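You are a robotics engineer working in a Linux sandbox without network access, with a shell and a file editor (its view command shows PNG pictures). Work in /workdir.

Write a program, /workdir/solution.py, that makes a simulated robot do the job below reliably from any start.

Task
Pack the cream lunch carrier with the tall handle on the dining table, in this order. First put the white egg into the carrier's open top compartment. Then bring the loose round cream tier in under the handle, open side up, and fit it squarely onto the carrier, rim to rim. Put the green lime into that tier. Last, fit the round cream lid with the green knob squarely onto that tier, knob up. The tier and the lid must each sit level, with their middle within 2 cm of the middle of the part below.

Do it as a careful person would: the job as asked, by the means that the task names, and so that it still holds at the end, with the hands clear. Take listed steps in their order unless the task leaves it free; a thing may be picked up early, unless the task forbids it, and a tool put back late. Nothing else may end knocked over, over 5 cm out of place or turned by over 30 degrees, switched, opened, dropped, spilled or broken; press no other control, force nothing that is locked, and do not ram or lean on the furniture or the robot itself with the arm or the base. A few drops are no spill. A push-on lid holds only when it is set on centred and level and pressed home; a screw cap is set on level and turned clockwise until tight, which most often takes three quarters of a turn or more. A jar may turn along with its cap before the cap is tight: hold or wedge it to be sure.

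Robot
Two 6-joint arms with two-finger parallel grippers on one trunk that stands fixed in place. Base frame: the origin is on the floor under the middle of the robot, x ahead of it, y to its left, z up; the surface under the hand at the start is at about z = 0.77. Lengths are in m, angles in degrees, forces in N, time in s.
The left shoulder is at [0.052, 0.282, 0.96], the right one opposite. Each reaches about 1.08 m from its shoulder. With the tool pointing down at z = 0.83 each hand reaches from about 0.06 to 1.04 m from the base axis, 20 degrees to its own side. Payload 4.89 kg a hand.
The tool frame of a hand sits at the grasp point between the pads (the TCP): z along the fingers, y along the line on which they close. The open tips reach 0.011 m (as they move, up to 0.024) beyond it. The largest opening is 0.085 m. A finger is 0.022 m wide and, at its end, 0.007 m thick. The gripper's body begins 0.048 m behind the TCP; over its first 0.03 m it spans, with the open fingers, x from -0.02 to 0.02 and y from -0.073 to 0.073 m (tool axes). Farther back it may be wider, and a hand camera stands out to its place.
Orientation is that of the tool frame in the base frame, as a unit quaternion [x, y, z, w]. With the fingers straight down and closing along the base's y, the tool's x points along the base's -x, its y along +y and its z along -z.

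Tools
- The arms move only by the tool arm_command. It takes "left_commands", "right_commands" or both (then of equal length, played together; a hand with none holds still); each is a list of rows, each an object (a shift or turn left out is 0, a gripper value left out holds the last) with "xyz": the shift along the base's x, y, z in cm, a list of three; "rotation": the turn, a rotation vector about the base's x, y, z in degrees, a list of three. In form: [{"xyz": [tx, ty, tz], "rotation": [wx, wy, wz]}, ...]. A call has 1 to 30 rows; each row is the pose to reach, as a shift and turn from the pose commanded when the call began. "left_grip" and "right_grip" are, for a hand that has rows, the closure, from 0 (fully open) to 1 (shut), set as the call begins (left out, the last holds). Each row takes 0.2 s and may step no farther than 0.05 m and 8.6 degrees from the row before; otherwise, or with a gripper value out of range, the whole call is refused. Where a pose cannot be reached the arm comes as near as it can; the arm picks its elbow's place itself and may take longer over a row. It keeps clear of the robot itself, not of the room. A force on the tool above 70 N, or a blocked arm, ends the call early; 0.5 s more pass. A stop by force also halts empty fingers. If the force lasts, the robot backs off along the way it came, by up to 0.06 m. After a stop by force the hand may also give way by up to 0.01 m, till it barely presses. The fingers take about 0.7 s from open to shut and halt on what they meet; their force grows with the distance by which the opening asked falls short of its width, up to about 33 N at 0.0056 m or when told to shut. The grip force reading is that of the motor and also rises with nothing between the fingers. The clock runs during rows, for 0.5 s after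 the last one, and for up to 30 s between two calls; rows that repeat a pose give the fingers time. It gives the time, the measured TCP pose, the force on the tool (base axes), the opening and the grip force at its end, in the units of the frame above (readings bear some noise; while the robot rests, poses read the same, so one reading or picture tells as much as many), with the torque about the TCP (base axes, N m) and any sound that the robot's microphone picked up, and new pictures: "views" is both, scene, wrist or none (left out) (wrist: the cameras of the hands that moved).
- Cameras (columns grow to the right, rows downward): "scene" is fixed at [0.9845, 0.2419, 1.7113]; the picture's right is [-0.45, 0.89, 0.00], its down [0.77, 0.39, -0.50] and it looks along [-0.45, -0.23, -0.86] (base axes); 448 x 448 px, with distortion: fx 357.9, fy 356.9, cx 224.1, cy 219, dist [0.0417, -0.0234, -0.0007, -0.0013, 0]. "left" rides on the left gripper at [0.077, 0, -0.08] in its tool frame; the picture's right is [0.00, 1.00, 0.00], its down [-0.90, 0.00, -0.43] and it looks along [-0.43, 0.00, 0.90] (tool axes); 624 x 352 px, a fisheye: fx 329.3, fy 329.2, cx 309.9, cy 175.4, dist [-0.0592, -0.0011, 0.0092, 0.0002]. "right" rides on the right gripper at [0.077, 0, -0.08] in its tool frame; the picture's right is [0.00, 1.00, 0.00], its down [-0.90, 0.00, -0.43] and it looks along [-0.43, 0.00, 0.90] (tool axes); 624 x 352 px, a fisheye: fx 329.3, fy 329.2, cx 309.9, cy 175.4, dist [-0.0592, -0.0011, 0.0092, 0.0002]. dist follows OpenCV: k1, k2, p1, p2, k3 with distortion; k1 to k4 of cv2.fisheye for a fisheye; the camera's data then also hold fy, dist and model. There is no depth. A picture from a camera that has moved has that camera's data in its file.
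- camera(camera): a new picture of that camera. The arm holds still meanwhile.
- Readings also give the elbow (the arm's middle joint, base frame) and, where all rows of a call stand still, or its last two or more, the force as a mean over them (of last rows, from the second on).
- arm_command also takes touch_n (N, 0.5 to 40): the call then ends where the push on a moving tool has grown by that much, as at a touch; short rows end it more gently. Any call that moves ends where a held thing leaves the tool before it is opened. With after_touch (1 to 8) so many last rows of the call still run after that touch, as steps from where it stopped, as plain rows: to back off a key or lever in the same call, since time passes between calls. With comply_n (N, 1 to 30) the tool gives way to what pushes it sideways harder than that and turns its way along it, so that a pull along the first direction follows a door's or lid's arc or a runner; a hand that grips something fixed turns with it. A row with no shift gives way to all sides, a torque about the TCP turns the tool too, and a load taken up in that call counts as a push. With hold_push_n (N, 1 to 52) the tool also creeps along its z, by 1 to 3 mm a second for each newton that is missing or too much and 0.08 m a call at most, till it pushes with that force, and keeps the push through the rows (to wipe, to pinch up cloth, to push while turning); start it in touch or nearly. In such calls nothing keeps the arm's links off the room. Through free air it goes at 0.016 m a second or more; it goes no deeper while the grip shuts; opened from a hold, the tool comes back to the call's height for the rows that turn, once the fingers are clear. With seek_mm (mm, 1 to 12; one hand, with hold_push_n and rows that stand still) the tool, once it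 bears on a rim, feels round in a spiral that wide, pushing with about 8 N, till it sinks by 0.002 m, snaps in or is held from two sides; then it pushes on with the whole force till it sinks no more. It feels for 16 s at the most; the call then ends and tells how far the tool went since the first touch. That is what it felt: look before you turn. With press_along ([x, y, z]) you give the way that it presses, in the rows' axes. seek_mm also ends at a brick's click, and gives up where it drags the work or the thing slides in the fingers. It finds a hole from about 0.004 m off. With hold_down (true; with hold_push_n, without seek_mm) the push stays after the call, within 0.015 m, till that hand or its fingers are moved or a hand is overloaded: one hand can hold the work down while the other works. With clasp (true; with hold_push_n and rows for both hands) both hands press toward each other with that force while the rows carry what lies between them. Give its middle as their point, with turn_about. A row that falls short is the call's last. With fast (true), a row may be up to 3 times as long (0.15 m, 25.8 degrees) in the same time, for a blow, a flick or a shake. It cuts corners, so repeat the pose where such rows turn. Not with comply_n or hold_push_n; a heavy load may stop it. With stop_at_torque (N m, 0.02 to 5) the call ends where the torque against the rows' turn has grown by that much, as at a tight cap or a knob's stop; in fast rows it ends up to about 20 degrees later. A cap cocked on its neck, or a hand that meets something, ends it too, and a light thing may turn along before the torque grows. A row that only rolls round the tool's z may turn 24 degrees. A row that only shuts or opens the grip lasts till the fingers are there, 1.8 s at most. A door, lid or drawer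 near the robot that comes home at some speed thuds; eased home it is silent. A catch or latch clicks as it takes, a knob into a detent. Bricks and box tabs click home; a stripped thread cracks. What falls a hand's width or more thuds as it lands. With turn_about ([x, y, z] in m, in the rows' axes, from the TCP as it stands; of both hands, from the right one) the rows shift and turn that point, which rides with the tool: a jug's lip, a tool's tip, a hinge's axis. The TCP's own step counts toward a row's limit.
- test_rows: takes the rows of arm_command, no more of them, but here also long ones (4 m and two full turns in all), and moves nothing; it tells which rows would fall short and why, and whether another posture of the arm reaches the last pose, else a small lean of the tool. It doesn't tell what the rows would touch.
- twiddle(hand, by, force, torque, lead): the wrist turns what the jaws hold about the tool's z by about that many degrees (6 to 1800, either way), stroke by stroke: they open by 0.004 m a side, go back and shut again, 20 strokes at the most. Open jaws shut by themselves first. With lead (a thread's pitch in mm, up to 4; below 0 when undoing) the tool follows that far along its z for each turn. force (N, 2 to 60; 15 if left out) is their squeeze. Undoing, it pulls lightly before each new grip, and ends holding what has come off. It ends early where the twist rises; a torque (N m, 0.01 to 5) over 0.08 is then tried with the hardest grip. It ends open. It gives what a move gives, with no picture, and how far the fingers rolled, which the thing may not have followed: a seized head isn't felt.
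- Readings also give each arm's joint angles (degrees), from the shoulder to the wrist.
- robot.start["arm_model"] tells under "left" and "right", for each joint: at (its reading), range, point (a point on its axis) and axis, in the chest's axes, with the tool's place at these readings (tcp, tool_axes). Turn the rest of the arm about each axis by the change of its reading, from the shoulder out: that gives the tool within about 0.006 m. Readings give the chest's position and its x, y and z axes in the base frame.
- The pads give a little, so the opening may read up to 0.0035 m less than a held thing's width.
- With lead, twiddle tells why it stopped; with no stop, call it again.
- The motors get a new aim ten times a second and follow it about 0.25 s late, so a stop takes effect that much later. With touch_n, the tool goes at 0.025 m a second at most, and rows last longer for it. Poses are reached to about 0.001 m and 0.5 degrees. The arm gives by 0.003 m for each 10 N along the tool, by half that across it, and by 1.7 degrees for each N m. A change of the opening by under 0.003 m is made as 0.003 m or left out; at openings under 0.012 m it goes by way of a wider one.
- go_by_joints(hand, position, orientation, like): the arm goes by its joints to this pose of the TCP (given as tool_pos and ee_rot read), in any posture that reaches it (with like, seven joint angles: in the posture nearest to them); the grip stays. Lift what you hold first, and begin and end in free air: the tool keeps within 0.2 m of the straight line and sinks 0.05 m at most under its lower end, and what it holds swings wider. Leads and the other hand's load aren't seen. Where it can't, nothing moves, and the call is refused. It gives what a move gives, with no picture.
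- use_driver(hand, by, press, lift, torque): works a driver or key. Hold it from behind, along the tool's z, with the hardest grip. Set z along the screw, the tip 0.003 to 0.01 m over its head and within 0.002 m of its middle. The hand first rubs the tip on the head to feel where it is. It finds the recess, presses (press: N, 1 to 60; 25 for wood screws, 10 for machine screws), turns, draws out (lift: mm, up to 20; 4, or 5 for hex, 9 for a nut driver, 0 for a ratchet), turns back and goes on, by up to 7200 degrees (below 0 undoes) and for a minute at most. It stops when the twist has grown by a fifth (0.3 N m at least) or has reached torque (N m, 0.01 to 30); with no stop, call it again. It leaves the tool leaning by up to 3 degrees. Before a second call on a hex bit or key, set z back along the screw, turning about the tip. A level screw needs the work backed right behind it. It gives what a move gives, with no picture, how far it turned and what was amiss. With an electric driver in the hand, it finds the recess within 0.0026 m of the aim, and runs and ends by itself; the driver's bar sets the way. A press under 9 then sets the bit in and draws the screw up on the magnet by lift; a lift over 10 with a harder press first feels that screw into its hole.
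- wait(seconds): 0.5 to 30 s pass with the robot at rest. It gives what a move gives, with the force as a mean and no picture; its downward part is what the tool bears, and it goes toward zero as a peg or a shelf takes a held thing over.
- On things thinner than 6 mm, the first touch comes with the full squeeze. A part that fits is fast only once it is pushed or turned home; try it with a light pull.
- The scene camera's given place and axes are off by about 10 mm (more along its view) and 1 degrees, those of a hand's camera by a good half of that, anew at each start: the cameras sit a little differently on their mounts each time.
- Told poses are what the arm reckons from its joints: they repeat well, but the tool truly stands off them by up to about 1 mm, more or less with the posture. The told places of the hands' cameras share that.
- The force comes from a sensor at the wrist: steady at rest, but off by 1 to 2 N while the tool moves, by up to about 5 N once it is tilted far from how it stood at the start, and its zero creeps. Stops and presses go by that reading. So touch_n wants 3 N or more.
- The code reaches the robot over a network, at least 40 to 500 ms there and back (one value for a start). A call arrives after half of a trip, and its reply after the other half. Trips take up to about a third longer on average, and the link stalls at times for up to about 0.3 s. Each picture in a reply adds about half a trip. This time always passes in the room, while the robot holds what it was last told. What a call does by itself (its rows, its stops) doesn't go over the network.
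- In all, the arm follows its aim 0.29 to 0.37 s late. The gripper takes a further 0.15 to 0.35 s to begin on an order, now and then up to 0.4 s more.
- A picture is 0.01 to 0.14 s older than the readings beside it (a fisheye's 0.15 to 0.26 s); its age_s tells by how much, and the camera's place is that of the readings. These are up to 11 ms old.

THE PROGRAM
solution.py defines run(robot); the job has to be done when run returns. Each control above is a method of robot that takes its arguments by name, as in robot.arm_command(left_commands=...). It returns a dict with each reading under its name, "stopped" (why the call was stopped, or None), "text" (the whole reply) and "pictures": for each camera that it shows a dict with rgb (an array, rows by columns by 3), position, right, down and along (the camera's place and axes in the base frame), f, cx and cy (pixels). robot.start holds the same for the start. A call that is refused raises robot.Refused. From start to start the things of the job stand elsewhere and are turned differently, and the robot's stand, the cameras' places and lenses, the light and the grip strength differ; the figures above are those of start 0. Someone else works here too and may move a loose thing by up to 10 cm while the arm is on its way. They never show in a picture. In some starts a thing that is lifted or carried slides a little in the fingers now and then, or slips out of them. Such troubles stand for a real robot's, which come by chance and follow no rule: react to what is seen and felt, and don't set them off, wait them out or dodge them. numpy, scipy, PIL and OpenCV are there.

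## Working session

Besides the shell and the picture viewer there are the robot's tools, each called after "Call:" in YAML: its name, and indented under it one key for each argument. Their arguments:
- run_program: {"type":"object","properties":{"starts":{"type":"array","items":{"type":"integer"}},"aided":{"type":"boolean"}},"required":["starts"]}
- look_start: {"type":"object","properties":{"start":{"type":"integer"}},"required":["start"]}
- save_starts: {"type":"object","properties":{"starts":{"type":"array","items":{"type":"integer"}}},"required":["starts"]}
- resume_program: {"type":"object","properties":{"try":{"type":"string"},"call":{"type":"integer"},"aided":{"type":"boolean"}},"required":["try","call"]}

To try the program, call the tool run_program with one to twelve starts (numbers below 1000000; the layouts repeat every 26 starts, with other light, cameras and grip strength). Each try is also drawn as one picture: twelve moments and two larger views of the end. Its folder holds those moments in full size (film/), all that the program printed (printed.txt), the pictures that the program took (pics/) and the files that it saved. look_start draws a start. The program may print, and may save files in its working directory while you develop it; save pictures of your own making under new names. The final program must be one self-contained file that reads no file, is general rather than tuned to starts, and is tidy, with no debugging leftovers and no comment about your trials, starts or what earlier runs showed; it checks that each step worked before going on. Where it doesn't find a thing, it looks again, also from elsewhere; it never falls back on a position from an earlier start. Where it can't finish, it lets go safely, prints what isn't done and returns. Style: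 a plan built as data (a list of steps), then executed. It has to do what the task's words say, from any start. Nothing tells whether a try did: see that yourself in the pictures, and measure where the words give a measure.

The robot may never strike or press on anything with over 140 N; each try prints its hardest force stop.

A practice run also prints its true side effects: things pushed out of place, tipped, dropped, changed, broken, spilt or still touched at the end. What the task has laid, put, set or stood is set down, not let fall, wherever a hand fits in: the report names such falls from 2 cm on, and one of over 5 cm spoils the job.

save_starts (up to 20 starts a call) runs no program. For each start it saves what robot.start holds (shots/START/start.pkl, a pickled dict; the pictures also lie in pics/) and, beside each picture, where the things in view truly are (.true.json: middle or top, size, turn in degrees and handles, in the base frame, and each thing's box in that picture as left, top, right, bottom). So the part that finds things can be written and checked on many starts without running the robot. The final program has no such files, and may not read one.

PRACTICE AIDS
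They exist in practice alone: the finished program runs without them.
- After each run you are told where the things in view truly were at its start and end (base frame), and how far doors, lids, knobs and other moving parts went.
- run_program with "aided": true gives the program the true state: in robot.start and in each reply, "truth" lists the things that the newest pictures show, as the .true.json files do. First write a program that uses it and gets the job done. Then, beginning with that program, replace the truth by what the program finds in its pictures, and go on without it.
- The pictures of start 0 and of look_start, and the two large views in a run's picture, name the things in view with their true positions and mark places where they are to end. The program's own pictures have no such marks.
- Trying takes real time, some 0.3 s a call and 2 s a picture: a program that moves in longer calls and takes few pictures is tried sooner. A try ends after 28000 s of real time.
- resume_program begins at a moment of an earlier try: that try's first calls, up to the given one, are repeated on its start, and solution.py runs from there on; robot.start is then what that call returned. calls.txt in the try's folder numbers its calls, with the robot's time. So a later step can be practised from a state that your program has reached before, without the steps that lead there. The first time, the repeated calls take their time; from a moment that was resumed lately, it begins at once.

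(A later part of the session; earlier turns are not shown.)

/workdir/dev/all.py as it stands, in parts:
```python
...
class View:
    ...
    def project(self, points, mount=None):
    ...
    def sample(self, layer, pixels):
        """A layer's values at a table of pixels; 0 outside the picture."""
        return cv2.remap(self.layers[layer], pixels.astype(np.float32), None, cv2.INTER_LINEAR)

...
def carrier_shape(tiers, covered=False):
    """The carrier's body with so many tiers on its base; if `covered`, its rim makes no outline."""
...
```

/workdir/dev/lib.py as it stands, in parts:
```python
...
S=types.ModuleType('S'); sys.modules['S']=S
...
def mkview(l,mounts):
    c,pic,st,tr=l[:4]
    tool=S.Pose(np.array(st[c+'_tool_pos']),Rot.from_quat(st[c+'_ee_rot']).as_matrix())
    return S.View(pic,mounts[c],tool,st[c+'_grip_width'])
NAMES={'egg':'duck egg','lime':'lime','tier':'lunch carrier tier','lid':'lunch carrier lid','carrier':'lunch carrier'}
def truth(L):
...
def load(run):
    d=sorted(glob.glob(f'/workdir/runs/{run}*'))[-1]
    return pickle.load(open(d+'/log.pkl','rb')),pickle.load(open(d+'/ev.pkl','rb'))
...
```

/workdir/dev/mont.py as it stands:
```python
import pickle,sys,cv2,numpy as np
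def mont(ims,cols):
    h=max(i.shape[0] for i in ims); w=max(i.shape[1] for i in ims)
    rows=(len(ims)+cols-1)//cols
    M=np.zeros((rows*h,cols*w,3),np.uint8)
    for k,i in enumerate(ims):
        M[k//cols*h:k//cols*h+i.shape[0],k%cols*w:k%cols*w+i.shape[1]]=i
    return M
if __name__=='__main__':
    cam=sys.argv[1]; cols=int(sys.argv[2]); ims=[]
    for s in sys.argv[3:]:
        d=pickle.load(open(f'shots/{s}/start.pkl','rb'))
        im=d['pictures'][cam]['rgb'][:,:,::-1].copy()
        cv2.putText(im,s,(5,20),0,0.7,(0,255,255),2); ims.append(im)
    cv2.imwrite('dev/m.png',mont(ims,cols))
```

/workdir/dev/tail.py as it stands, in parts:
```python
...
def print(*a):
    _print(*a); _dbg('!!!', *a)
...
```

```bash
cd /workdir/dev && cat parts/f_grip.py parts/g_plan.py
```

```text
# ------------------------------------------------------------------ grips

@dataclass
class Grip:
    """A tool pose in the frame of the thing, and the opening that the hand comes down with."""
    pose: Pose
    opening: float
    cost: float = 0.0
    packs: bool = True


def ball_hold(yaw, tilt, lean=0.0):
    """The pads' ends round the middle of the egg or lime."""
    axes = tool_axes((yaw, tilt, lean))
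    return Pose(EGG_HALF[2] * UP - (0.012 + 0.0002 * abs(lean)) * axes[:, 2], axes)


def ball_grips(askew):
    return [Grip(ball_hold(side + off, tilt, lean), opening,
                 0.2 * abs(tilt - 15) + 0.4 * abs(lean) + cost + 300 * (0.072 - opening))
            for side, (off, cost), tilt, lean, opening
            in product((0, 180), askew, (-30, -15, 0, 15, 30), (-15, 0, 15), (0.072, 0.058))]


def wall_hold(yaw, side=1):
    """The tier's wall between the pads, from above."""
    return Pose(0.045 * UP - side * 0.0745 * heading(yaw + 90), tool_axes((yaw, 0, 0)))


def knob_hold(yaw, tilt):
    """The knob between the pads, whose lowest corners stay just off the lid."""
    axes = tool_axes((yaw, tilt, 0))
    middle = np.array([0.011 * tilt / 50, 0, finger_reach(2 * KNOB_RADIUS)])
    above = 0.0005 + (0.011 - middle[0]) * np.sin(np.radians(tilt))
    return Pose((KNOB_FOOT + above) * UP - axes @ middle, axes)


AROUND = range(0, 360, 15)
EGG_GRIPS = ball_grips([(off, 0.4 * abs(off)) for off in (-24, -12, 0, 12, 24)])
LIME_GRIPS = ball_grips([(off, 0.0) for off in range(0, 180, 15)])
TIER_GRIPS = [Grip(wall_hold(yaw, side), 0.034, packs=side > 0) for yaw in AROUND for side in (1, -1)]
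LID_GRIPS = [Grip(knob_hold(yaw, tilt), 0.046, packs=tilt == 50) for yaw in AROUND for tilt in (0, 25, 50)]
HOVER = 0.05


def choose_grip(scene, arm, thing, grips, least=0.006):
    """The grip with most room round it and least strain in the wrist, or None."""
    best, lowest = None, np.inf
    for opening in {grip.opening for grip in grips}:
        group = [grip for grip in grips if grip.opening == opening]
        stances = np.array([arm.stance(thing.pose @ grip.pose) for grip in group])
        room = np.min([gaps(scene, arm, stances + np.append(lift * UP, np.zeros(3)), opening, thing.shape.name)
                       for lift in (0.0, HOVER, 0.15)], axis=0)
        roll = np.abs(stances[:, 3] - bearing(thing.pose.at - arm.base) + arm.inward * 15)
        costs = np.array([grip.cost for grip in group]) + 0.05 * roll - 800 * np.minimum(room, 0.03)
        costs[room < least] = np.inf
        if costs.min() < lowest:
            best, lowest = group[np.argmin(costs)], costs.min()
    return best


# ------------------------------------------------------------------ the plan

@dataclass(eq=False)
class Step:
    """One thing to pack.  Ways are lists of (outward, upward) from the place where it comes to rest."""
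    words: str
    shape: Shape
    grips: list
    hold: Pose          # the tool in the thing's frame as it goes in
    side: float         # the tool's yaw from the handle's as it goes in
    close_to: float
    widths: tuple       # the openings at which it is well held
    open_to: float
    rest: float         # its foot above that of the topmost tier
    way_in: list
    way_out: list
    stacks: bool = False


BALL_WAY = [(0.120, 0.085), (0.035, 0.070), (0.010, 0.026)]
BALL_WAY_OUT = [(0.003, 0.012), (0.025, 0.055), (0.100, 0.075)]

PLAN = [
    Step("put the egg into the top compartment", EGG, EGG_GRIPS, ball_hold(0, 28), side=90,
         close_to=0.038, widths=(0.036, 0.060), open_to=0.051, rest=TIER_FLOOR,
         way_in=BALL_WAY, way_out=BALL_WAY_OUT),
    Step("fit the loose tier onto the carrier", TIER, TIER_GRIPS, wall_hold(0), side=0,
         close_to=0.0, widths=(0.003, 0.016), open_to=0.024, rest=TIER_PITCH, stacks=True,
         way_in=[(0.125, 0.040), (0.090, 0.016), (0.0, 0.016)], way_out=[(0.004, 0.046), (0.070, 0.060)]),
    Step("put the lime into that tier", LIME, LIME_GRIPS, ball_hold(0, 30), side=90,
         close_to=0.036, widths=(0.034, 0.047), open_to=0.050, rest=TIER_FLOOR,
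         way_in=BALL_WAY, way_out=BALL_WAY_OUT),
    Step("fit the lid onto that tier", LID, LID_GRIPS, knob_hold(0, 50), side=90,
         close_to=0.0, widths=(0.015, 0.027), open_to=0.046, rest=TIER_HEIGHT - LID_PLUG, stacks=True,
         way_in=[(0.125, 0.040), (0.070, 0.014), (0.0, 0.014)], way_out=[(0.010, 0.005), (0.110, 0.030)]),
]

# Places (x, y) and yaws from which each hand surveys the table, first and from elsewhere.
SURVEYS = [
    {"left": [(0.75, 0.11, 45), (0.74, 0.36, -90), (0.38, 0.36, 0)],
     "right": [(0.68, -0.42, 90), (0.72, -0.08, -90), (0.60, 0.08, 60), (0.40, 0.10, 0), (0.40, -0.22, 0)]},
    {"left": [(0.50, 0.05, 100), (0.79, 0.24, -20), (0.60, 0.44, -120), (0.42, 0.22, 20)],
     "right": [(0.50, -0.40, 60), (0.80, -0.30, 110), (0.73, -0.06, 10), (0.48, -0.04, -100), (0.45, -0.25, -10)]},
]
PARKED = {"left": Pose(np.array([0.30, 0.62, 1.20]), DOWNWARD), "right": Pose(np.array([0.42, -0.42, CRUISE]), DOWNWARD)}
ATTEMPTS = 10
TOUCH = 4.0
```

```bash
cd /workdir/dev && cat parts/h_job.py
```

```text
# ------------------------------------------------------------------ doing it

def differ(a, b, distance, degrees):
    return (np.linalg.norm(a.at - b.at) > distance
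            or Rotation.from_matrix(a.axes @ b.axes.T).magnitude() > np.radians(degrees))


def squared(load):
    """A round thing's pose in the tool frame, spun so that its y lies along the tool's."""
    return load @ upright(np.zeros(3), bearing(load.axes[1]) - 90)


class Job:
    """The right hand packs; the left one watches it, and hands on what the right one can't take."""

    def __init__(self, robot):
        readings = dict(robot.start)
        self.left, self.right = Arm(robot, readings, "left"), Arm(robot, readings, "right")
        self.scene = Scene()
        self.things = self.scene.things
        self.records = []
        self.to_do = list(PLAN)
        self.tiers = 1
        self.top = None
        self.surveys = self.misfits = 0

    # -------------------------------------------------------------- moving

    def go(self, arm, pose):
        if differ(arm.pose, pose, 0.002, 1.5):
            arm.follow(find_way(self.scene, arm, pose))

    def park(self, arm):
        self.go(arm, PARKED[arm.side])

    def feel(self, arm, step):
        """Check that the thing is still in the hand."""
        if not (step.widths[0] < arm.opening < step.widths[1] and arm.squeeze > 3.0):
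            arm.held = None
            raise Setback(f"the {step.shape.name} isn't in the hand")

    # -------------------------------------------------------------- seeing

    def calibrate(self, sightings, reaches=(0.0035, 0.002)):
        """Refine these sightings together with all earlier ones and the cameras' mounts."""
        self.records += [s for s in sightings if s not in self.records]
        for reach in reaches:
            for sighting in sightings:
                sighting.measure(reach)
            adjust(self.records, reach, (self.left.mount, self.right.mount))

    def survey(self):
        """Look over the whole table with both hands: find the things, and map the rest."""
        stations = SURVEYS[self.surveys % len(SURVEYS)]
        self.surveys += 1
        for arm in (self.right, self.left):
            if "carrier" not in self.things:
                arm.slide(shifted(arm.pose, max(0.0, CRUISE - arm.pose.at[2]) * UP), step=0.04)
        views = []
        for arm, other in ((self.left, self.right), (self.right, self.left)):
            self.park(other)
            arm.set_opening(FULL_OPENING)
            for x, y, yaw in stations[arm.side]:
                with suppress(Setback):
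                    self.go(arm, Pose(np.array([x, y, CRUISE]), tool_axes((yaw, 0, 0))))
                views.append(arm.look())
        self.study(views)

    def study(self, views):
        shapes = [carrier_shape(self.tiers)] + [step.shape for step in self.to_do]
        earlier = list(self.records)
        for least in (0.1, 0.4, 0.55)[2 if earlier else 0:]:
            found = {}
            for s in sorted((s for shape in shapes for s in spot(shape, views, (0.25, -0.55), (1.08, 0.6))),
                            key=merit, reverse=True):
                if s.shape.name not in found and merit(s) > least and stands_free(s, found):
                    found[s.shape.name] = s
            self.records = list(earlier)
            self.calibrate(list(found.values()), (0.012, 0.008, 0.005, 0.0035, 0.002)[0 if least < 0.2 else 2:])
            for view in views:
                view.mask_fingers()
        if "carrier" not in found:
            self.records = earlier
            raise Setback("the carrier isn't seen")
        self.things.clear()
        self.things.update(found)
        self.see_handle(views)
        self.top = self.see_top(views)
        self.scene.area, heights = carve(views, found.values())
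        self.scene.set_map(heights)

    def see_handle(self, views):
        at = self.things["carrier"].pose.at
        slack = TURNED * (0.02, 0.02, 1, 1, 1, 1)
        best = max((Sighting(HANDLE, upright(at, yaw), views, slack).fit(0.008) for yaw in range(-80, 91, 10)),
                   key=merit)
        if merit(best) > 0.15:
            self.scene.handle_yaw = wrap(2 * best.pose.yaw) / 2

    def see_top(self, views, covered=False):
        """The pose of the carrier's topmost tier, which has some play."""
        guess = upright(self.things["carrier"].pose.at + (self.tiers * TIER_PITCH - TIER_FOOT) * UP)
        top = Sighting(stacked(TIER, covered), guess, views, STANDING).fit(0.008)
        return top.pose if merit(top) > 0.3 and apart(top.pose.at, guess.at) < 0.012 else guess

    def see_again(self, name, views, shape=None, undisturbed=True):
        """Find a thing where it was, or else nearby.  Tells whether it is seen."""
        old = self.things[name]
        new = Sighting(shape or old.shape, old.pose, views, old.slack).fit(0.008)
        if merit(new) < 0.6:
            others = {key: thing for key, thing in self.things.items() if key != name}
            nearby = spot(new.shape, views, old.pose.at[:2] - 0.14, old.pose.at[:2] + 0.14)
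            new = max([new] + [s for s in nearby if stands_free(s, others)], key=merit)
        if merit(new) < 0.4:
            return False
        if undisturbed and old.views and not differ(new.pose, old.pose, 0.005, 15):
            old.views = old.views + views
            new = old
        self.things[name] = new
        if merit(new) > 0.6:
            self.calibrate([new])
        return True

    def watch_carrier(self, covered=False):
        """Pictures from both hands, with the carrier found anew in them."""
        was, arm = self.things["carrier"].pose, self.right
        for side, elevation, distance in ((115, 35, 0.34), (140, 45, 0.36), (100, 45, 0.42)):
            target = self.things["carrier"].pose.at + (self.tiers * TIER_PITCH + 0.05) * UP
            self.go(self.left, looking_at(target, self.scene.handle_yaw + side, elevation, distance))
            views = [self.left.look(), arm.look()]
            clear = [views[0], views[1].without((arm.pose @ arm.load)(arm.held.features[0].cloud))] if arm.held else views
            if self.see_again("carrier", clear, carrier_shape(self.tiers, covered), undisturbed=False):
                if apart(self.things["carrier"].pose.at, was.at) > 0.012:
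                    self.see_handle(clear)
                self.top = self.see_top(clear, covered)
                return views
        raise Setback("the carrier isn't seen")

    def see_load(self, arm, views):
        """Measure how a tier or lid lies in the fingers."""
        guess = arm.pose @ arm.load
        starts = [np.zeros(6)] + [sign * row for row in np.diag([0.006] * 3 + [0.12] * 3)[:5] for sign in (1, -1)]
        best = max((Sighting(arm.held, guess.nudged(start), views, ANYHOW, guess).fit(0.008) for start in starts),
                   key=merit)
        if merit(best) > 0.35:
            arm.load = squared(arm.pose.inverse() @ best.pose)

    # -------------------------------------------------------------- taking and setting down

    def fetch(self, step):
        """Take the thing from the table; if that can't be as it has to go in, move it to a better place."""
        thing = self.things[step.shape.name]
        for arm, other, grips in ((self.right, self.left, [grip for grip in step.grips if grip.packs]),
                                  (self.left, self.right, step.grips), (self.right, self.left, step.grips)):
            grip = choose_grip(self.scene, arm, thing, grips)
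            if grip:
                self.park(other)
                self.take(arm, step, grip)
                if arm is self.left or not grip.packs:
                    self.set_down(arm, step)
                return
        del self.things[step.shape.name]
        raise Setback(f"no hand can get at the {step.shape.name}")

    def take(self, arm, step, grip):
        name = step.shape.name

        def aim():
            if not self.see_again(name, [arm.look()]):
                del self.things[name]
                raise Setback(f"the {name} isn't where it was")
            target = self.things[name].pose @ grip.pose
            if differ(target, planned, 0.012, 20):
                raise Setback(f"the {name} has moved")
            return target

        planned = self.things[name].pose @ grip.pose
        arm.set_opening(grip.opening)
        self.go(arm, shifted(planned, HOVER * UP))
        try:
            planned = aim()
            if arm.slide(shifted(planned, 0.9 * HOVER * UP), planned, touch=TOUCH, step=0.005):
                raise Setback(f"the hand met something over the {name}")
            planned = aim()
            if differ(planned, arm.pose, 0.002, 10):
                arm.slide(planned, touch=TOUCH)
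            self.close_on(arm, step, grip.pose)
            del self.things[name]
        finally:
            arm.slide(shifted(arm.pose, HOVER * UP), step=0.01)
        self.feel(arm, step)
        if step.stacks:
            self.see_load(arm, [arm.look()])

    def close_on(self, arm, step, hold):
        """Shut the fingers on the thing, or open them again if it isn't between them."""
        opening = arm.opening
        arm.set_opening(step.close_to)
        if arm.squeeze < 8.0 and not step.stacks:
            arm.set_opening(step.close_to - 0.003)
        try:
            self.feel(arm, step)
        except Setback:
            arm.set_opening(min(opening, FULL_OPENING))
            raise
        arm.held, arm.load = step.shape, squared((hold if step.stacks else step.hold).inverse())

    def free_places(self, arm, step):
        """Tool poses that stand the load on the open table where the right hand can take it, nearest first."""
        inland = ndimage.distance_transform_edt(self.scene.area) * CELL > step.shape.radius + 0.05
        places = np.array([(GRID_X[i], GRID_Y[j], TABLE) for i, j in np.argwhere(inland) if i % 5 == j % 5 == 0])
        balls = np.column_stack([places + 0.01 * UP, np.full(len(places), step.shape.radius)])
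        places = places[self.scene.clearance(balls[:, None]) > 0.05]
        packing = [grip for grip in step.grips if grip.packs]
        for at in sorted(places, key=lambda at: apart(at, arm.pose(arm.load.at))):
            thing = Sighting(step.shape, upright(at), [], TURNED if len(step.shape.yaws) > 1 else STANDING)
            holds = [Grip(upright(np.zeros(3), yaw) @ arm.load.inverse(), arm.opening) for yaw in AROUND]
            hold = choose_grip(self.scene, arm, thing, holds, 0.025)
            if hold:
                thing.pose = thing.pose @ hold.pose @ arm.load
                if choose_grip(self.scene, self.right, thing, packing, 0.025):
                    yield thing

    def set_down(self, arm, step):
        for thing in islice(self.free_places(arm, step), 0, 12, 4):
            down = thing.pose @ arm.load.inverse()
            self.go(arm, shifted(down, 2 * HOVER * UP))
            self.feel(arm, step)
            arm.slide(shifted(down, -0.015 * UP), touch=TOUCH, step=0.004)
            standing = arm.pose.at[2] < down.at[2] + 0.015
            if standing:
                arm.set_opening(max(step.open_to, arm.opening + 0.012))
                arm.held = None
                self.things[step.shape.name] = replace(thing, pose=upright(thing.pose.at, thing.pose.yaw * (step.shape is EGG)))
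            arm.slide(shifted(arm.pose, HOVER * UP))
            if standing:
                return
        raise Setback(f"no room to set the {step.shape.name} down")

    # -------------------------------------------------------------- at the carrier

    def along(self, pose, way):
        return [shifted(pose, up * UP - out * self.scene.handle.axes[:, 1]) for out, up in way]

    def seat(self, step):
        return upright(self.top.at + step.rest * UP, self.scene.handle_yaw + step.side)

    def place(self, step):
        """Bring the load to the carrier's side, measure both, go in under the handle and lower it."""
        arm = self.right
        for _ in range(3):
            gate = self.along(self.seat(step) @ arm.load.inverse(), step.way_in)[0]
            self.go(arm, gate)
            self.feel(arm, step)
            views = self.watch_carrier()
            if step.stacks:
                self.see_load(arm, views)
            home = self.seat(step) @ arm.load.inverse()
            way = self.along(home, step.way_in)
            if step.stacks and not self.fits_through(step, home, way):
                self.park(self.left)
                self.set_down(arm, step)
                raise Setback(f"the {step.shape.name} lay askew in the hand")
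            if not differ(way[0], gate, 0.015, 6):
                break
        try:
            if arm.slide(*way, touch=TOUCH + 1, step=0.005):
                raise Setback(f"the {step.shape.name} met something on the way in")
            touched = arm.slide(shifted(way[-1], (home.at[2] - way[-1].at[2] - 0.014) * UP), touch=TOUCH, step=0.002)
            self.feel(arm, step)
            high = arm.pose.at[2] - home.at[2]
            if not touched or high > (0.024 if not step.stacks else 0.0028 if self.misfits < 2 else 0.012):
                self.misfits += 1
                raise Setback(f"the {step.shape.name} didn't settle")
        except Setback:
            self.back_out(step, way)
            raise
        self.let_go(step)

    def fits_through(self, step, home, way):
        """Whether the hand, turned so that its load is level, still clears the handle."""
        arm = self.right
        _, balls = arm.body(rows_through([arm.stance(p) for p in way], 0.01), arm.opening)
        hand = balls[:, PAD_BALLS:len(hand_balls(0.0))]
        return not differ(home, self.seat(step) @ step.hold, 0.03, 20) and self.scene.clearance(hand, "carrier").min() > 0.003

    def back_out(self, step, way):
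        arm = self.right
        if not step.widths[0] < arm.opening < step.widths[1]:
            return self.let_go(step)
        outward = -self.scene.handle.axes[:, 1]
        arm.slide(*[p for p in reversed(way) if (p.at - arm.pose.at) @ outward > -0.003] or way[:1], step=0.008)

    def let_go(self, step):
        arm = self.right
        arm.set_opening(max(step.open_to, arm.opening + 0.006))
        arm.held = None
        arm.slide(*self.along(arm.pose, step.way_out), step=0.01)

    def see_in_carrier(self, step):
        """Look for the thing in or on the carrier."""
        self.right.set_opening(FULL_OPENING)
        self.go(self.right, looking_at(self.top.at + (step.rest + 0.02) * UP, self.scene.handle_yaw - 90,
                                       40 if step.stacks else 60, 0.30))
        views = self.watch_carrier(covered=step.stacks)
        seat = upright(self.seat(step).at)
        if step.stacks:
            starts = [(x, y, 0, 0, 0, 0) for x, y in product((-0.015, 0, 0.015), repeat=2)]
            tries = [Sighting(stacked(step.shape), seat.nudged(np.array(s)), views, ANYHOW, seat).fit() for s in starts]
        else:
            slack = TURNED if len(step.shape.yaws) > 1 else STANDING
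            starts = np.vstack([np.zeros(3), ring(0.022, 0, 6), ring(0.045, 0, 12)])
            tries = [Sighting(step.shape, upright(seat.at + s, yaw), views, slack).fit()
                     for s, yaw in product(starts, step.shape.yaws)]
            tries = [s for s in tries if apart(s.pose.at, seat.at) < TIER_BORE - 0.015]
        best = max(tries, key=merit, default=None)
        return best.pose if best and merit(best) > 0.3 else None

    def check(self, step):
        """Tells whether the thing sits as it should; one that is stacked askew is taken up again."""
        pose = self.see_in_carrier(step)
        if pose is None or not step.stacks:
            return pose is not None
        seat = self.seat(step)
        if apart(pose.at, seat.at) < 0.010 and pose.tilt < 2.5 and pose.at[2] < seat.at[2] + 0.004:
            return True
        arm = self.right
        grip = pose @ upright(np.zeros(3), seat.yaw) @ step.hold
        way = self.along(grip, step.way_out)
        arm.set_opening(step.open_to + 0.008)
        self.go(arm, way[-1])
        try:
            arm.slide(*reversed(way), grip, touch=TOUCH, step=0.005)
            self.close_on(arm, step, step.hold)
        except Setback:
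            arm.slide(*way, step=0.01)
            raise
        arm.slide(*reversed(self.along(shifted(grip, (seat.at[2] - pose.at[2] + 0.003) * UP), step.way_in)), step=0.008)
        raise Setback(f"the {step.shape.name} sat askew")

    # -------------------------------------------------------------- the steps

    def advance(self, step):
        """Do what the thing's state calls for; tells whether it is seen in its place."""
        name = step.shape.name
        if self.left.held:
            self.set_down(self.left, step)
        if not self.right.held and name not in self.things:
            self.survey()
            if name not in self.things:
                return self.check(step)
        if not self.right.held:
            self.fetch(step)
        if self.right.held:
            self.place(step)
            return self.check(step)
        return False

    def take_stock(self, step):
        for arm in (self.left, self.right):
            if arm.held:
                arm.set_opening(step.close_to)
                with suppress(Setback):
                    self.feel(arm, step)

    def carry_out(self, step):
        self.misfits = 0
        for _ in range(ATTEMPTS):
            try:
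                self.take_stock(step)
                if self.advance(step):
                    self.to_do.remove(step)
                    self.tiers += step.shape is TIER
                    self.top = self.seat(step) if step.shape is TIER else self.top
                    return True
            except Setback as setback:
                print(f"{step.words}: {setback}")
        return False

    def finish(self):
        """Leave the hands empty and clear of everything."""
        for arm in (self.left, self.right):
            with suppress(Setback):
                if arm.held:
                    self.set_down(arm, self.to_do[0])
            with suppress(Setback):
                self.park(arm)
        for step in self.to_do:
            print(f"Not done: {step.words}.")


def stands_free(sighting, others):
    return all(apart(sighting.pose.at, other.pose.at) > sighting.shape.radius + other.shape.radius - 0.005
               for other in others.values())


def run(robot):
    job = Job(robot)
    for step in PLAN:
        if not job.carry_out(step):
            break
    job.finish()
```

```bash
cd /workdir/dev && cat lib.py tail.py build.sh ed.py t9.py t4.py; ls runs ../runs 2>/dev/null | head -80
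```

```text
import glob,pickle,sys,types,time,cv2,numpy as np
sys.path.insert(0,'/workdir/dev')
from mont import mont
src=''.join(open(f).read() for f in sorted(glob.glob('/workdir/dev/parts/*.py')))
S=types.ModuleType('S'); sys.modules['S']=S
open('/workdir/dev/all.py','w').write(src)
exec(compile(src,'/workdir/dev/all.py','exec'),S.__dict__)
from scipy.spatial.transform import Rotation as Rot
np.set_printoptions(precision=4,suppress=True,linewidth=170)
def mkview(l,mounts):
    c,pic,st,tr=l[:4]
    tool=S.Pose(np.array(st[c+'_tool_pos']),Rot.from_quat(st[c+'_ee_rot']).as_matrix())
    return S.View(pic,mounts[c],tool,st[c+'_grip_width'])
NAMES={'egg':'duck egg','lime':'lime','tier':'lunch carrier tier','lid':'lunch carrier lid','carrier':'lunch carrier'}
def truth(L):
    T={}
    for l in L:
        for t in l[3] or []:
            if 'centre' not in t: continue
            n=t['name']
            if n=='lunch carrier tier' and abs(t['centre'][2]-0.848)<0.003: n='comp'
            T[n]=t
    return T
def draw(view,sightings,scale=1):
    im=cv2.resize(view.lens['rgb'][:,:,::-1].copy(),None,fx=scale,fy=scale,interpolation=cv2.INTER_CUBIC)
    m=cv2.resize(view.layers['open'],None,fx=scale,fy=scale)<0.5
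    im[m]=im[m]*0.7+np.array([70,0,0])
    for s in sightings:
        for e in s.edges or []:
            if e.view is not view: continue
            px=view.project(s.pose(e.points)); ms=e.misses(s.pose)
            for p,q,w,mi in zip(px,e.seen,e.weights,ms):
                cv2.circle(im,tuple(np.round(((p+.5)*scale-.5)*16).astype(int)),20,(255,0,0) if w>0.3 and abs(mi)<1.5 else (0,0,255),-1,cv2.LINE_AA,4)
    return im
def calibrated(f,sel=None):
    L=pickle.load(open(f,'rb')); T=truth(L); mounts={c:np.zeros(6) for c in('left','right')}
    V=[mkview(l,mounts) for l in (L[3:] if sel is None else [L[i] for i in sel]) if l[0]!='scene']
    ss=[S.Sighting(sh,S.upright(T[NAMES[sh.name]]['centre'][:2]+[0.77],T['duck egg']['yaw'] if sh.name=='egg' else T['lunch carrier']['yaw']),V,S.STANDING) for sh in (S.carrier_shape(1),S.TIER,S.LID,S.EGG,S.LIME,)]
    for r in (0.016,0.012,0.008,0.005,0.0035,0.002):
        for s in ss: s.measure(r)
        S.adjust(ss,r,list(mounts.values()))
    for v in V: v.mask_fingers()
    return L,T,mounts,V,ss
def hmap(h,x0,y0,cell,T=None,s=3):
    im=cv2.applyColorMap(np.clip(h/0.25*255,0,255).astype(np.uint8),cv2.COLORMAP_TURBO); im[h<=0]=0
    im=cv2.resize(im,None,fx=s,fy=s,interpolation=cv2.INTER_NEAREST)
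    for k,t in (T or {}).items():
        if 'lid' in k and 'lunch' not in k:
            c=np.array(t['centre'][:2]); d=np.array(t['size'][:2])/2
            a,b=[tuple((((q-(x0,y0))/cell+.5)*s)[::-1].astype(int).tolist()) for q in (c-d,c+d)]
            cv2.rectangle(im,a,b,(255,255,255),1)
    return im
def load(run):
    d=sorted(glob.glob(f'/workdir/runs/{run}*'))[-1]
    return pickle.load(open(d+'/log.pkl','rb')),pickle.load(open(d+'/ev.pkl','rb'))
def tpose(t,name=''):
    z=t['foot_top_z'][0]+(np.sin(np.radians(t['tilt']))*0.068 if name in('tier','lid') else 0)
    return S.upright([*t['centre'][:2],z],t['yaw'] if name=='egg' else 0)
def feats(s): return [(round(float(s.support(k)[0]),2),s.support(k)[1]) for k in range(len(s.shape.features))]


# ================= development only
import pickle as _pk, time as _tm
_LOG, _DBG, _TR, _EV = [], [], {}, []
_NAMES = {'duck egg': 'egg', 'lime': 'lime', 'lunch carrier lid': 'lid', 'lunch carrier': 'carrier'}
def _dbg(*a):
    _DBG.append(' '.join(str(x) for x in a)); open('dbg.txt', 'w').write('\n'.join(_DBG) + '\n')
def _truth(tr):
    for t in tr or []:
        if 'centre' not in t: continue
        n = _NAMES.get(t['name'])
        if t['name'] == 'lunch carrier tier':
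            c = _TR.get('carrier'); n = 'comp' if abs(t['centre'][2] - 0.848) < 0.003 and (c is None or np.hypot(*(np.array(t['centre'])[:2] - c['centre'][:2])) < 0.15) else 'tier'
        if n: _TR[n] = t
def _err(name, pose):
    t = _TR.get(name)
    if not t: return '-'
    return f"{np.round(1000 * (pose.at - (*t['centre'][:2], t['foot_top_z'][0] + np.sin(np.radians(t['tilt'])) * 0.068 * (name in ('tier', 'lid'))) ), 1).tolist()} tilt {pose.tilt:.1f}/{t['tilt']}"
def _look(self):
    r = self.robot.camera(camera=self.side); _truth(r.get('truth'))
    _LOG.append((self.side, r['pictures'][self.side], {k: v for k, v in self.readings.items() if k not in ('pictures', 'text', 'truth', 'arm_model')}, r.get('truth')))
    v = View(r['pictures'][self.side], self.mount, self.pose, self.opening); v.index = len(_LOG) - 1
    return v
Arm.look = _look
_cmd = Arm.command
def _command(self, rows, **o):
    s = _cmd(self, rows, **o); r = self.readings; _truth(r.get('truth'))
    if s or o: _dbg('   ', r['time_s'], self.side, o, (s or '')[:150].replace('the force on the tool changed by as much as was asked; the commanded pose now lies on the row', 'TOUCH')[:110], np.round(self.pose.at, 4).tolist(), 'w', self.opening, self.squeeze, 'F', r[self.side + '_ft_force'], r['text'][r['text'].find('sound'):][:90] if 'sound' in r['text'] else '')
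    return s
Arm.command = _command
def _wrap(name, after):
    f = getattr(Job, name)
    def g(self, *a, **k):
        vs = [x for x in a if isinstance(x, list)]
        ev = dict(name=name, views=[v.index for v in vs[0] if hasattr(v, 'index')] if vs else None, n=len(_LOG), mounts={'left': self.left.mount.copy(), 'right': self.right.mount.copy()}, tiers=self.tiers, truth=dict(_TR), yaw=self.scene.handle_yaw,
                  things={k: (t.pose.at.copy(), t.pose.axes.copy()) for k, t in self.things.items()}, step=self.to_do[0].shape.name if self.to_do else None,
                  load=[(m.side, m.load.at.copy(), m.load.axes.copy()) for m in (self.left, self.right) if m.held], top=None if self.top is None else self.top.at.copy())
        _EV.append(ev); t0 = _tm.process_time()
        r = f(self, *a, **k); ev['truth'] = dict(_TR)
        _dbg(self.left.readings['time_s'], name, ev['views'], after(self, r, *a), f'cpu {_tm.process_time() - t0:.1f}'); return r
    setattr(Job, name, g)
_wrap('study', lambda j, r, v: '\n' + '\n'.join(f'      {n} {_err(n, t.pose)} merit {merit(t):.2f} at {np.round(t.pose.at[:2], 3)}' for n, t in j.things.items()) + f'\n      mounts {np.round(j.left.mount * 1000, 1)} {np.round(j.right.mount * 1000, 1)}')
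_wrap('see_handle', lambda j, r, v: f"yaw {j.scene.handle_yaw:.1f} / {_TR.get('carrier', {}).get('yaw')}")
_wrap('see_top', lambda j, r, *v: _err('comp' if j.tiers == 1 else 'tier', r))
_wrap('see_again', lambda j, r, n, *a: f'{n} {r} {_err(n, j.things[n].pose)} merit {merit(j.things[n]) if j.things[n].edges else -1:.2f}')
_wrap('see_load', lambda j, r, arm, v: f'{arm.held.name} {_err(arm.held.name, arm.pose @ arm.load)} load {np.round(arm.load.at * 1000, 1)}')
_wrap('see_in_carrier', lambda j, r, st: f'{st.shape.name} {r and _err(st.shape.name, r)} true {_TR.get(st.shape.name, {}).get("centre")} mounts {np.round(j.left.mount * 1000, 1)} {np.round(j.right.mount * 1000, 1)}')
_wrap('set_down', lambda j, r, arm, st: arm.side)
_print = print
def print(*a):
    _print(*a); _dbg('!!!', *a)
_run = run
def run(robot):
    _truth(robot.start.get('truth'))
    try:
        _run(robot)
    finally:
        _pk.dump(_LOG, open('log.pkl', 'wb')); _pk.dump(_EV, open('ev.pkl', 'wb'))
        _dbg('END', {k: (t['centre'], t['tilt']) for k, t in _TR.items()})
#!/bin/sh
cd /workdir/dev
cat parts/*.py > ../solution.py
[ "$1" = dev ] && cat tail.py >> ../solution.py
python3 -c "compile(open('../solution.py').read(),'s','exec')" && wc -l ../solution.py
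def sub(p,*pairs):
    p=p if '/' in p or p=='tail.py' else '/workdir/dev/parts/'+p
    s=open(p).read()
    for a,b in pairs:
        assert s.count(a)==1,(p,s.count(a),a)
        s=s.replace(a,b)
    open(p,'w').write(s)
from lib import *
ims=[]
for run in ('008_start1','008_start5'):
    L,E=load(run); T=truth(L); mounts={c:np.zeros(6) for c in('left','right')}
    V=[mkview(l,mounts) for l in L[:8]]
    for sh in (S.carrier_shape(1),S.TIER,S.LID,S.EGG,S.LIME):
        c=np.array(T[NAMES[sh.name]]['centre'][:2])
        print(sh.name,[((p[:2]-c)*1000).round().tolist() for p in S.likely_places(sh,V,(0.25,-0.55),(1.08,0.6),0.77,6)])
        print('     ',[(round(float(S.merit(s)),2),((s.pose.at[:2]-c)*1000).round().tolist()) for s in S.spot(sh,V,(0.25,-0.55),(1.08,0.6))[:4]])
    if not ims: ims=[v.lens['rgb'][:,:,::-1] for v in V]+[(np.repeat(V[i].layers['cream hue'][...,None],3,2)*255).astype(np.uint8) for i in (0,3,4,7)]
cv2.imwrite('m.png',mont(ims,3))
from lib import *
import json
def layout(s):
    d=pickle.load(open(f'/workdir/shots/{s}/start.pkl','rb')); th={}
    for c in ('scene','left','right'):
        for t in json.load(open(f'/workdir/shots/{s}/pics/000_{c}.true.json'))['things']:
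            if 'centre' in t and not(t['name']=='lunch carrier tier' and t['centre'][2]>0.84): th[t['name']]=t
    return d,th
class Th:
    def __init__(s,shape,at,yaw=0): s.shape=shape; s.pose=S.upright([at[0],at[1],0.77],yaw)
def scene_of(th):
    sc=S.Scene(); c=np.array(th['lunch carrier']['centre'])
    h=np.zeros((len(S.GRID_X),len(S.GRID_Y))); X,Y=np.meshgrid(S.GRID_X,S.GRID_Y,indexing='ij')
    h[(abs(X-c[0]-0.18)<0.10)&(abs(Y-c[1]-0.185)<0.085)]=0.23
    h[np.hypot(X-c[0]+0.33,Y-c[1]-0.32)<0.04]=0.13
    h[np.hypot(X-c[0]+0.325,Y-c[1]-0.79)<0.045]=0.16
    h[np.hypot(X-c[0]+0.185,Y-c[1]-0.90)<0.11]=0.2
    h[np.hypot(X-c[0]-0.08,Y-c[1]-0.83)<0.135]=0.2
    sc.set_map(h); sc.area=((X-c[0]+0.015)/0.39)**2+(np.minimum(Y-c[1]-0.25,0)/0.44)**2<1
    sc.things['carrier']=Th(S.carrier_shape(1),c)
    for sh in (S.EGG,S.LIME,S.TIER,S.LID):
        t=th.get(NAMES[sh.name])
        if t: sc.things[sh.name]=Th(sh,t['centre'],t['yaw'] if sh is S.EGG else 0)
    return sc
if __name__=='__main__':
  for s in range(26):
    d,th=layout(s)
    if 'lunch carrier' not in th: print(s,'no carrier'); continue
    sc=scene_of(th); R=S.Arm(None,d,'right'); Lf=S.Arm(None,d,'left'); out=[]
    t0=time.time()
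    for n,G in (('egg',S.EGG_GRIPS),('tier',S.TIER_GRIPS),('lime',S.LIME_GRIPS),('lid',S.LID_GRIPS)):
        if n not in sc.things: out.append(n+' ?'); continue
        t=sc.things[n]; arm=R; g=S.choose_grip(sc,R,t,[g for g in G if g.packs])
        if g is None: arm=Lf; g=S.choose_grip(sc,Lf,t,G)
        if g is None: out.append(n+' NONE')
        else:
            st=arm.stance(t.pose@g.pose); out.append(f"{n} {'R' if arm is R else 'LEFT'} {st[3:].round().astype(int)} o{g.opening*1000:.0f} gap{S.gaps(sc,arm,[st],g.opening,n)[0]*1000:.0f}")
        del sc.things[n]
    print(s,' | '.join(out),round(time.time()-t0,1))
../runs:
003_start0
004_start0
005_start104
005_start105
005_start106
005_start107
005_start108
005_start109
006_start0
007_start0
007_start11
007_start22
008_start1
008_start11
008_start2
008_start3
008_start4
008_start5
008_start6
008_start7
```

```bash
cd /workdir/dev && cat > t10.py <<'EOF'
from lib import *
import os
def surveys():
    for d in sorted(glob.glob('/workdir/runs/*')):
        if not os.path.exists(d+'/log.pkl'): continue
        n=os.path.basename(d)
        if n[:3] in ('003','004','006'): continue
        L=pickle.load(open(d+'/log.pkl','rb'))
        L=[l for l in (L[3:] if n[:3]=='005' else L[:8]) if l[0]!='scene']
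        yield n,L
def ranks(V,T,fn):
    out=[]
    for sh in (S.carrier_shape(1),S.TIER,S.LID,S.EGG,S.LIME):
        if NAMES[sh.name] not in T: out.append('?'); continue
        c=np.array(T[NAMES[sh.name]]['centre'][:2])
        P=fn(sh,V,(0.25,-0.55),(1.08,0.6),0.77,30)
        d=[np.hypot(*(p[:2]-c)) for p in P]
        k=[i for i,x in enumerate(d) if x<max(0.02,0.45*sh.radius)]
        out.append(f'{sh.name} #{k[0]} {d[k[0]]*1000:.0f}mm' if k else f'{sh.name} NONE({min(d)*1000:.0f})')
    return out
if __name__=='__main__':
  for n,L in surveys():
    T=truth(L); mounts={c:np.zeros(6) for c in('left','right')}
    V=[mkview(l,mounts) for l in L]; t0=time.time()
    print(n,len(V),' | '.join(ranks(V,T,S.likely_places)),round(time.time()-t0,1))
EOF
python3 t10.py
```

```text
005_start104 8 carrier #8 24mm | tier #1 7mm | lid #0 5mm | egg #0 4mm | lime #0 5mm 0.3
005_start105 8 carrier #6 26mm | tier #2 5mm | lid #0 1mm | egg #0 4mm | lime #0 1mm 0.3
005_start106 8 carrier #5 3mm | tier #1 4mm | lid #0 4mm | egg #0 1mm | lime #0 0mm 0.3
005_start107 8 carrier #2 8mm | tier #1 9mm | lid #0 6mm | egg #0 2mm | lime #0 3mm 0.3
005_start108 8 carrier #3 25mm | tier #3 6mm | lid #0 5mm | egg #0 3mm | lime #0 3mm 0.3
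005_start109 8 carrier #6 22mm | tier #2 7mm | lid #0 5mm | egg #0 4mm | lime #0 3mm 0.3
007_start0 8 carrier #6 28mm | tier #2 9mm | lid #0 15mm | egg #0 6mm | lime #0 5mm 0.3
007_start11 8 carrier #7 22mm | tier #1 5mm | lid #0 4mm | egg #0 3mm | lime #0 3mm 0.3
007_start22 8 carrier #6 35mm | tier #2 11mm | lid #0 3mm | egg #0 2mm | lime #0 5mm 0.3
008_start1 8 carrier #7 20mm | tier #1 11mm | lid #0 4mm | egg #0 7mm | lime #0 9mm 0.3
008_start11 8 carrier NONE(35) | tier #1 5mm | lid #0 2mm | egg #0 3mm | lime #0 3mm 0.3
008_start2 8 carrier NONE(42) | tier #2 4mm | lid #0 0mm | egg #0 1mm | lime #0 0mm 0.3
008_start3 8 carrier NONE(38) | tier #2 4mm | lid #0 11mm | egg #0 8mm | lime #0 6mm 0.3
008_start4 8 carrier #7 20mm | tier #2 14mm | lid #0 1mm | egg #0 1mm | lime #0 1mm 0.3
008_start5 8 carrier #6 25mm | tier #2 10mm | lid #0 9mm | egg #0 3mm | lime #0 7mm 0.3
008_start6 8 carrier #3 18mm | tier #1 2mm | lid #0 6mm | egg #0 4mm | lime #0 2mm 0.3
008_start7 8 carrier #6 6mm | tier #2 1mm | lid #0 4mm | egg #0 4mm | lime #0 4mm 0.3
```

```bash
cd /workdir/dev && cat > t11.py <<'EOF'
from t10 import *
from scipy import ndimage
def make(fr,power,ringw,cover_min):
  def fn(shape, views, low, high, foot, count):
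    cell = 0.004
    rim = shape.radius + 0.02
    xs, ys = (np.arange(a - rim, b + rim, cell) for a, b in zip(low, high))
    colours=[];covers=[]
    for f in fr:
        plane = np.stack(np.broadcast_arrays(xs[:, None], ys, foot + shape.height *f), axis=-1)
        colour, cover = 0.0, 0.0
        for view in views:
            pixels = view.project(plane)
            shown = view.sample("open", pixels)
            colour = colour + shown * np.minimum(view.sample(shape.features[0].hue, pixels),1)
            cover = cover + shown
        colours.append((colour / np.maximum(cover, 0.5))**power); covers.append(cover)
    colour=np.mean(colours,0).astype(np.float32); cover=np.mean(np.minimum(covers,1),0).astype(np.float32)
    span = np.arange(-round(rim / cell), round(rim / cell) + 1) * cell
    distance = np.hypot(span[:, None], span)
    def mean(zone):
        zone = zone.astype(np.float32) / zone.sum()
        return cv2.filter2D(colour, -1, zone) / np.maximum(cv2.filter2D(cover, -1, zone), cover_min)
    score = mean(distance < shape.radius) - ringw * mean((distance > shape.radius + 0.004) & (distance < rim))
    fn.score=score; fn.colour=colour
    peaks = np.argwhere((score == ndimage.maximum_filter(score, 11)) & (score > 0.1))
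    peaks = sorted(peaks, key=lambda p: -score[tuple(p)])[:count]
    return [np.array([xs[i], ys[j], foot]) for i, j in peaks]
  return fn
if __name__=='__main__':
  D=[]
  for n,L in surveys():
    T=truth(L); mounts={c:np.zeros(6) for c in('left','right')}
    D.append((n,T,[mkview(l,mounts) for l in L]))
  for args in [((0.5,),3,1.0,0.5),((0.1,0.5,0.9),3,1.0,0.5),((0.05,),3,1.0,0.5),((0.9,),3,1.0,0.5)]:
    print(args); fn=make(*args)
    for n,T,V in D: print('  ',n,' | '.join(ranks(V,T,fn)))
  fn=make((0.1,0.5,0.9),3,1.0,0.5); ims=[]
  for n,T,V in D[9:13]:
    fn(S.carrier_shape(1),V,(0.25,-0.55),(1.08,0.6),0.77,30)
    ims+=[np.repeat((np.clip(x,0,1)*255).astype(np.uint8)[...,None],3,2) for x in (fn.colour,fn.score)]
  cv2.imwrite('m.png',mont(ims,4))
EOF
python3 t11.py
```

```text
((0.5,), 3, 1.0, 0.5)
   005_start104 carrier #5 23mm | tier #1 3mm | lid #0 2mm | egg #0 4mm | lime #0 5mm
   005_start105 carrier #3 21mm | tier #1 2mm | lid #0 1mm | egg #0 2mm | lime #0 3mm
   005_start106 carrier #2 3mm | tier #1 4mm | lid #0 4mm | egg #0 1mm | lime #0 0mm
   005_start107 carrier #2 3mm | tier #0 4mm | lid #0 6mm | egg #0 2mm | lime #0 3mm
   005_start108 carrier #2 4mm | tier #1 1mm | lid #0 6mm | egg #0 3mm | lime #0 3mm
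   005_start109 carrier #4 2mm | tier #2 7mm | lid #0 1mm | egg #0 4mm | lime #0 1mm
   007_start0 carrier #3 10mm | tier #1 6mm | lid #0 15mm | egg #0 6mm | lime #0 5mm
   007_start11 carrier #4 4mm | tier #0 5mm | lid #0 4mm | egg #0 3mm | lime #0 3mm
   007_start22 carrier #4 23mm | tier #2 6mm | lid #0 1mm | egg #0 2mm | lime #0 5mm
   008_start1 carrier #4 14mm | tier #1 5mm | lid #0 4mm | egg #0 7mm | lime #0 9mm
   008_start11 carrier #4 4mm | tier #0 5mm | lid #0 4mm | egg #0 3mm | lime #0 3mm
   008_start2 carrier #3 3mm | tier #2 2mm | lid #0 0mm | egg #0 3mm | lime #0 0mm
   008_start3 carrier #5 35mm | tier #1 3mm | lid #0 11mm | egg #0 8mm | lime #0 6mm
   008_start4 carrier #2 8mm | tier #2 9mm | lid #0 1mm | egg #0 1mm | lime #0 1mm
   008_start5 carrier #1 10mm | tier #1 5mm | lid #0 7mm | egg #0 3mm | lime #0 7mm
   008_start6 carrier #1 6mm | tier #0 2mm | lid #0 10mm | egg #0 4mm | lime #0 2mm
   008_start7 carrier #3 6mm | tier #1 8mm | lid #0 2mm | egg #0 4mm | lime #0 4mm
((0.1, 0.5, 0.9), 3, 1.0, 0.5)
   005_start104 carrier #1 3mm | tier #1 1mm | lid #0 2mm | egg #0 4mm | lime #0 5mm
   005_start105 carrier #1 2mm | tier #0 2mm | lid #0 1mm | egg #0 2mm | lime #0 3mm
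   005_start106 carrier #0 3mm | tier #0 4mm | lid #0 0mm | egg #0 3mm | lime #0 0mm
   005_start107 carrier #0 3mm | tier #0 5mm | lid #0 4mm | egg #0 2mm | lime #0 3mm
   005_start108 carrier #0 0mm | tier #1 3mm | lid #0 4mm | egg #0 3mm | lime #0 1mm
   005_start109 carrier #0 2mm | tier #1 7mm | lid #0 1mm | egg #0 4mm | lime #0 1mm
   007_start0 carrier #1 6mm | tier #0 5mm | lid #0 6mm | egg #0 7mm | lime #0 5mm
   007_start11 carrier #1 2mm | tier #0 2mm | lid #0 2mm | egg #0 1mm | lime #0 3mm
   007_start22 carrier #1 3mm | tier #1 2mm | lid #0 3mm | egg #0 2mm | lime #0 3mm
   008_start1 carrier #1 4mm | tier #0 5mm | lid #0 4mm | egg #0 7mm | lime #0 9mm
   008_start11 carrier #1 2mm | tier #0 2mm | lid #0 2mm | egg #0 1mm | lime #0 3mm
   008_start2 carrier #0 3mm | tier #1 4mm | lid #0 0mm | egg #0 3mm | lime #0 0mm
   008_start3 carrier #1 12mm | tier #0 5mm | lid #0 9mm | egg #0 8mm | lime #0 6mm
   008_start4 carrier #0 4mm | tier #1 5mm | lid #0 1mm | egg #0 5mm | lime #0 1mm
   008_start5 carrier #0 4mm | tier #0 5mm | lid #0 3mm | egg #0 3mm | lime #0 3mm
   008_start6 carrier #0 6mm | tier #0 2mm | lid #0 2mm | egg #0 0mm | lime #0 2mm
   008_start7 carrier #0 3mm | tier #0 5mm | lid #0 2mm | egg #0 4mm | lime #0 4mm
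((0.05,), 3, 1.0, 0.5)
   005_start104 carrier #1 3mm | tier #2 6mm | lid #0 6mm | egg #0 7mm | lime #0 6mm
   005_start105 carrier #1 2mm | tier #3 4mm | lid #0 11mm | egg #1 9mm | lime #0 5mm
   005_start106 carrier #1 3mm | tier #2 8mm | lid #0 9mm | egg #0 8mm | lime #0 4mm
   005_start107 carrier #1 3mm | tier #2 1mm | lid #0 4mm | egg #0 2mm | lime #0 3mm
   005_start108 carrier #1 0mm | tier #2 5mm | lid #0 1mm | egg #0 3mm | lime #0 1mm
   005_start109 carrier #2 2mm | tier #3 15mm | lid #0 14mm | egg #2 8mm | lime #0 7mm
   007_start0 carrier #2 6mm | tier #1 6mm | lid #0 2mm | egg #0 7mm | lime #0 5mm
   007_start11 carrier #2 2mm | tier #1 6mm | lid #0 4mm | egg #0 7mm | lime #0 6mm
   007_start22 carrier #1 3mm | tier #2 2mm | lid #0 4mm | egg #0 7mm | lime #0 4mm
   008_start1 carrier #1 4mm | tier #2 2mm | lid #0 12mm | egg #0 11mm | lime #0 10mm
   008_start11 carrier #2 2mm | tier #1 6mm | lid #0 8mm | egg #0 7mm | lime #0 6mm
   008_start2 carrier #1 3mm | tier #2 10mm | lid #0 13mm | egg #8 10mm | lime #0 9mm
   008_start3 carrier #1 12mm | tier #2 5mm | lid #0 4mm | egg #0 5mm | lime #0 6mm
   008_start4 carrier #1 4mm | tier #2 5mm | lid #0 5mm | egg #1 6mm | lime #0 1mm
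   008_start5 carrier #1 4mm | tier #2 7mm | lid #0 7mm | egg #0 4mm | lime #0 6mm
   008_start6 carrier #1 6mm | tier #2 2mm | lid #0 5mm | egg #0 4mm | lime #0 2mm
   008_start7 carrier #1 3mm | tier #2 11mm | lid #0 7mm | egg #2 2mm | lime #0 11mm
((0.9,), 3, 1.0, 0.5)
   005_start104 carrier #0 3mm | tier #0 5mm | lid #0 6mm | egg #0 4mm | lime #0 9mm
   005_start105 carrier #0 5mm | tier #0 2mm | lid #0 9mm | egg #0 4mm | lime #0 4mm
   005_start106 carrier #0 3mm | tier #0 2mm | lid #0 12mm | egg #0 5mm | lime #0 13mm
   005_start107 carrier #0 3mm | tier #0 8mm | lid #1 13mm | egg #10 2mm | lime #0 6mm
   005_start108 carrier #0 0mm | tier #0 5mm | lid #0 12mm | egg #1 9mm | lime #0 4mm
   005_start109 carrier #0 2mm | tier #0 9mm | lid #0 7mm | egg #1 3mm | lime #0 3mm
   007_start0 carrier #0 6mm | tier #1 5mm | lid #0 26mm | egg #6 15mm | lime #0 13mm
   007_start11 carrier #0 4mm | tier #0 5mm | lid #1 12mm | egg #8 8mm | lime #0 3mm
   007_start22 carrier #1 3mm | tier #1 4mm | lid #0 7mm | egg NONE(96) | lime #0 17mm
   008_start1 carrier #0 6mm | tier #0 9mm | lid #0 14mm | egg #0 7mm | lime #0 5mm
   008_start11 carrier #0 4mm | tier #0 5mm | lid #1 12mm | egg #7 8mm | lime #0 3mm
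   008_start2 carrier #3 3mm | tier #1 2mm | lid #0 8mm | egg #0 5mm | lime #0 0mm
   008_start3 carrier #3 8mm | tier #0 8mm | lid #0 22mm | egg #15 8mm | lime #0 10mm
   008_start4 carrier #0 4mm | tier #0 5mm | lid #0 8mm | egg #2 5mm | lime #0 6mm
   008_start5 carrier #0 4mm | tier #0 5mm | lid #0 15mm | egg #2 9mm | lime #0 11mm
   008_start6 carrier #0 6mm | tier #0 2mm | lid #1 18mm | egg NONE(105) | lime #0 6mm
   008_start7 carrier #1 3mm | tier #0 3mm | lid #0 11mm | egg #0 7mm | lime #0 4mm
```

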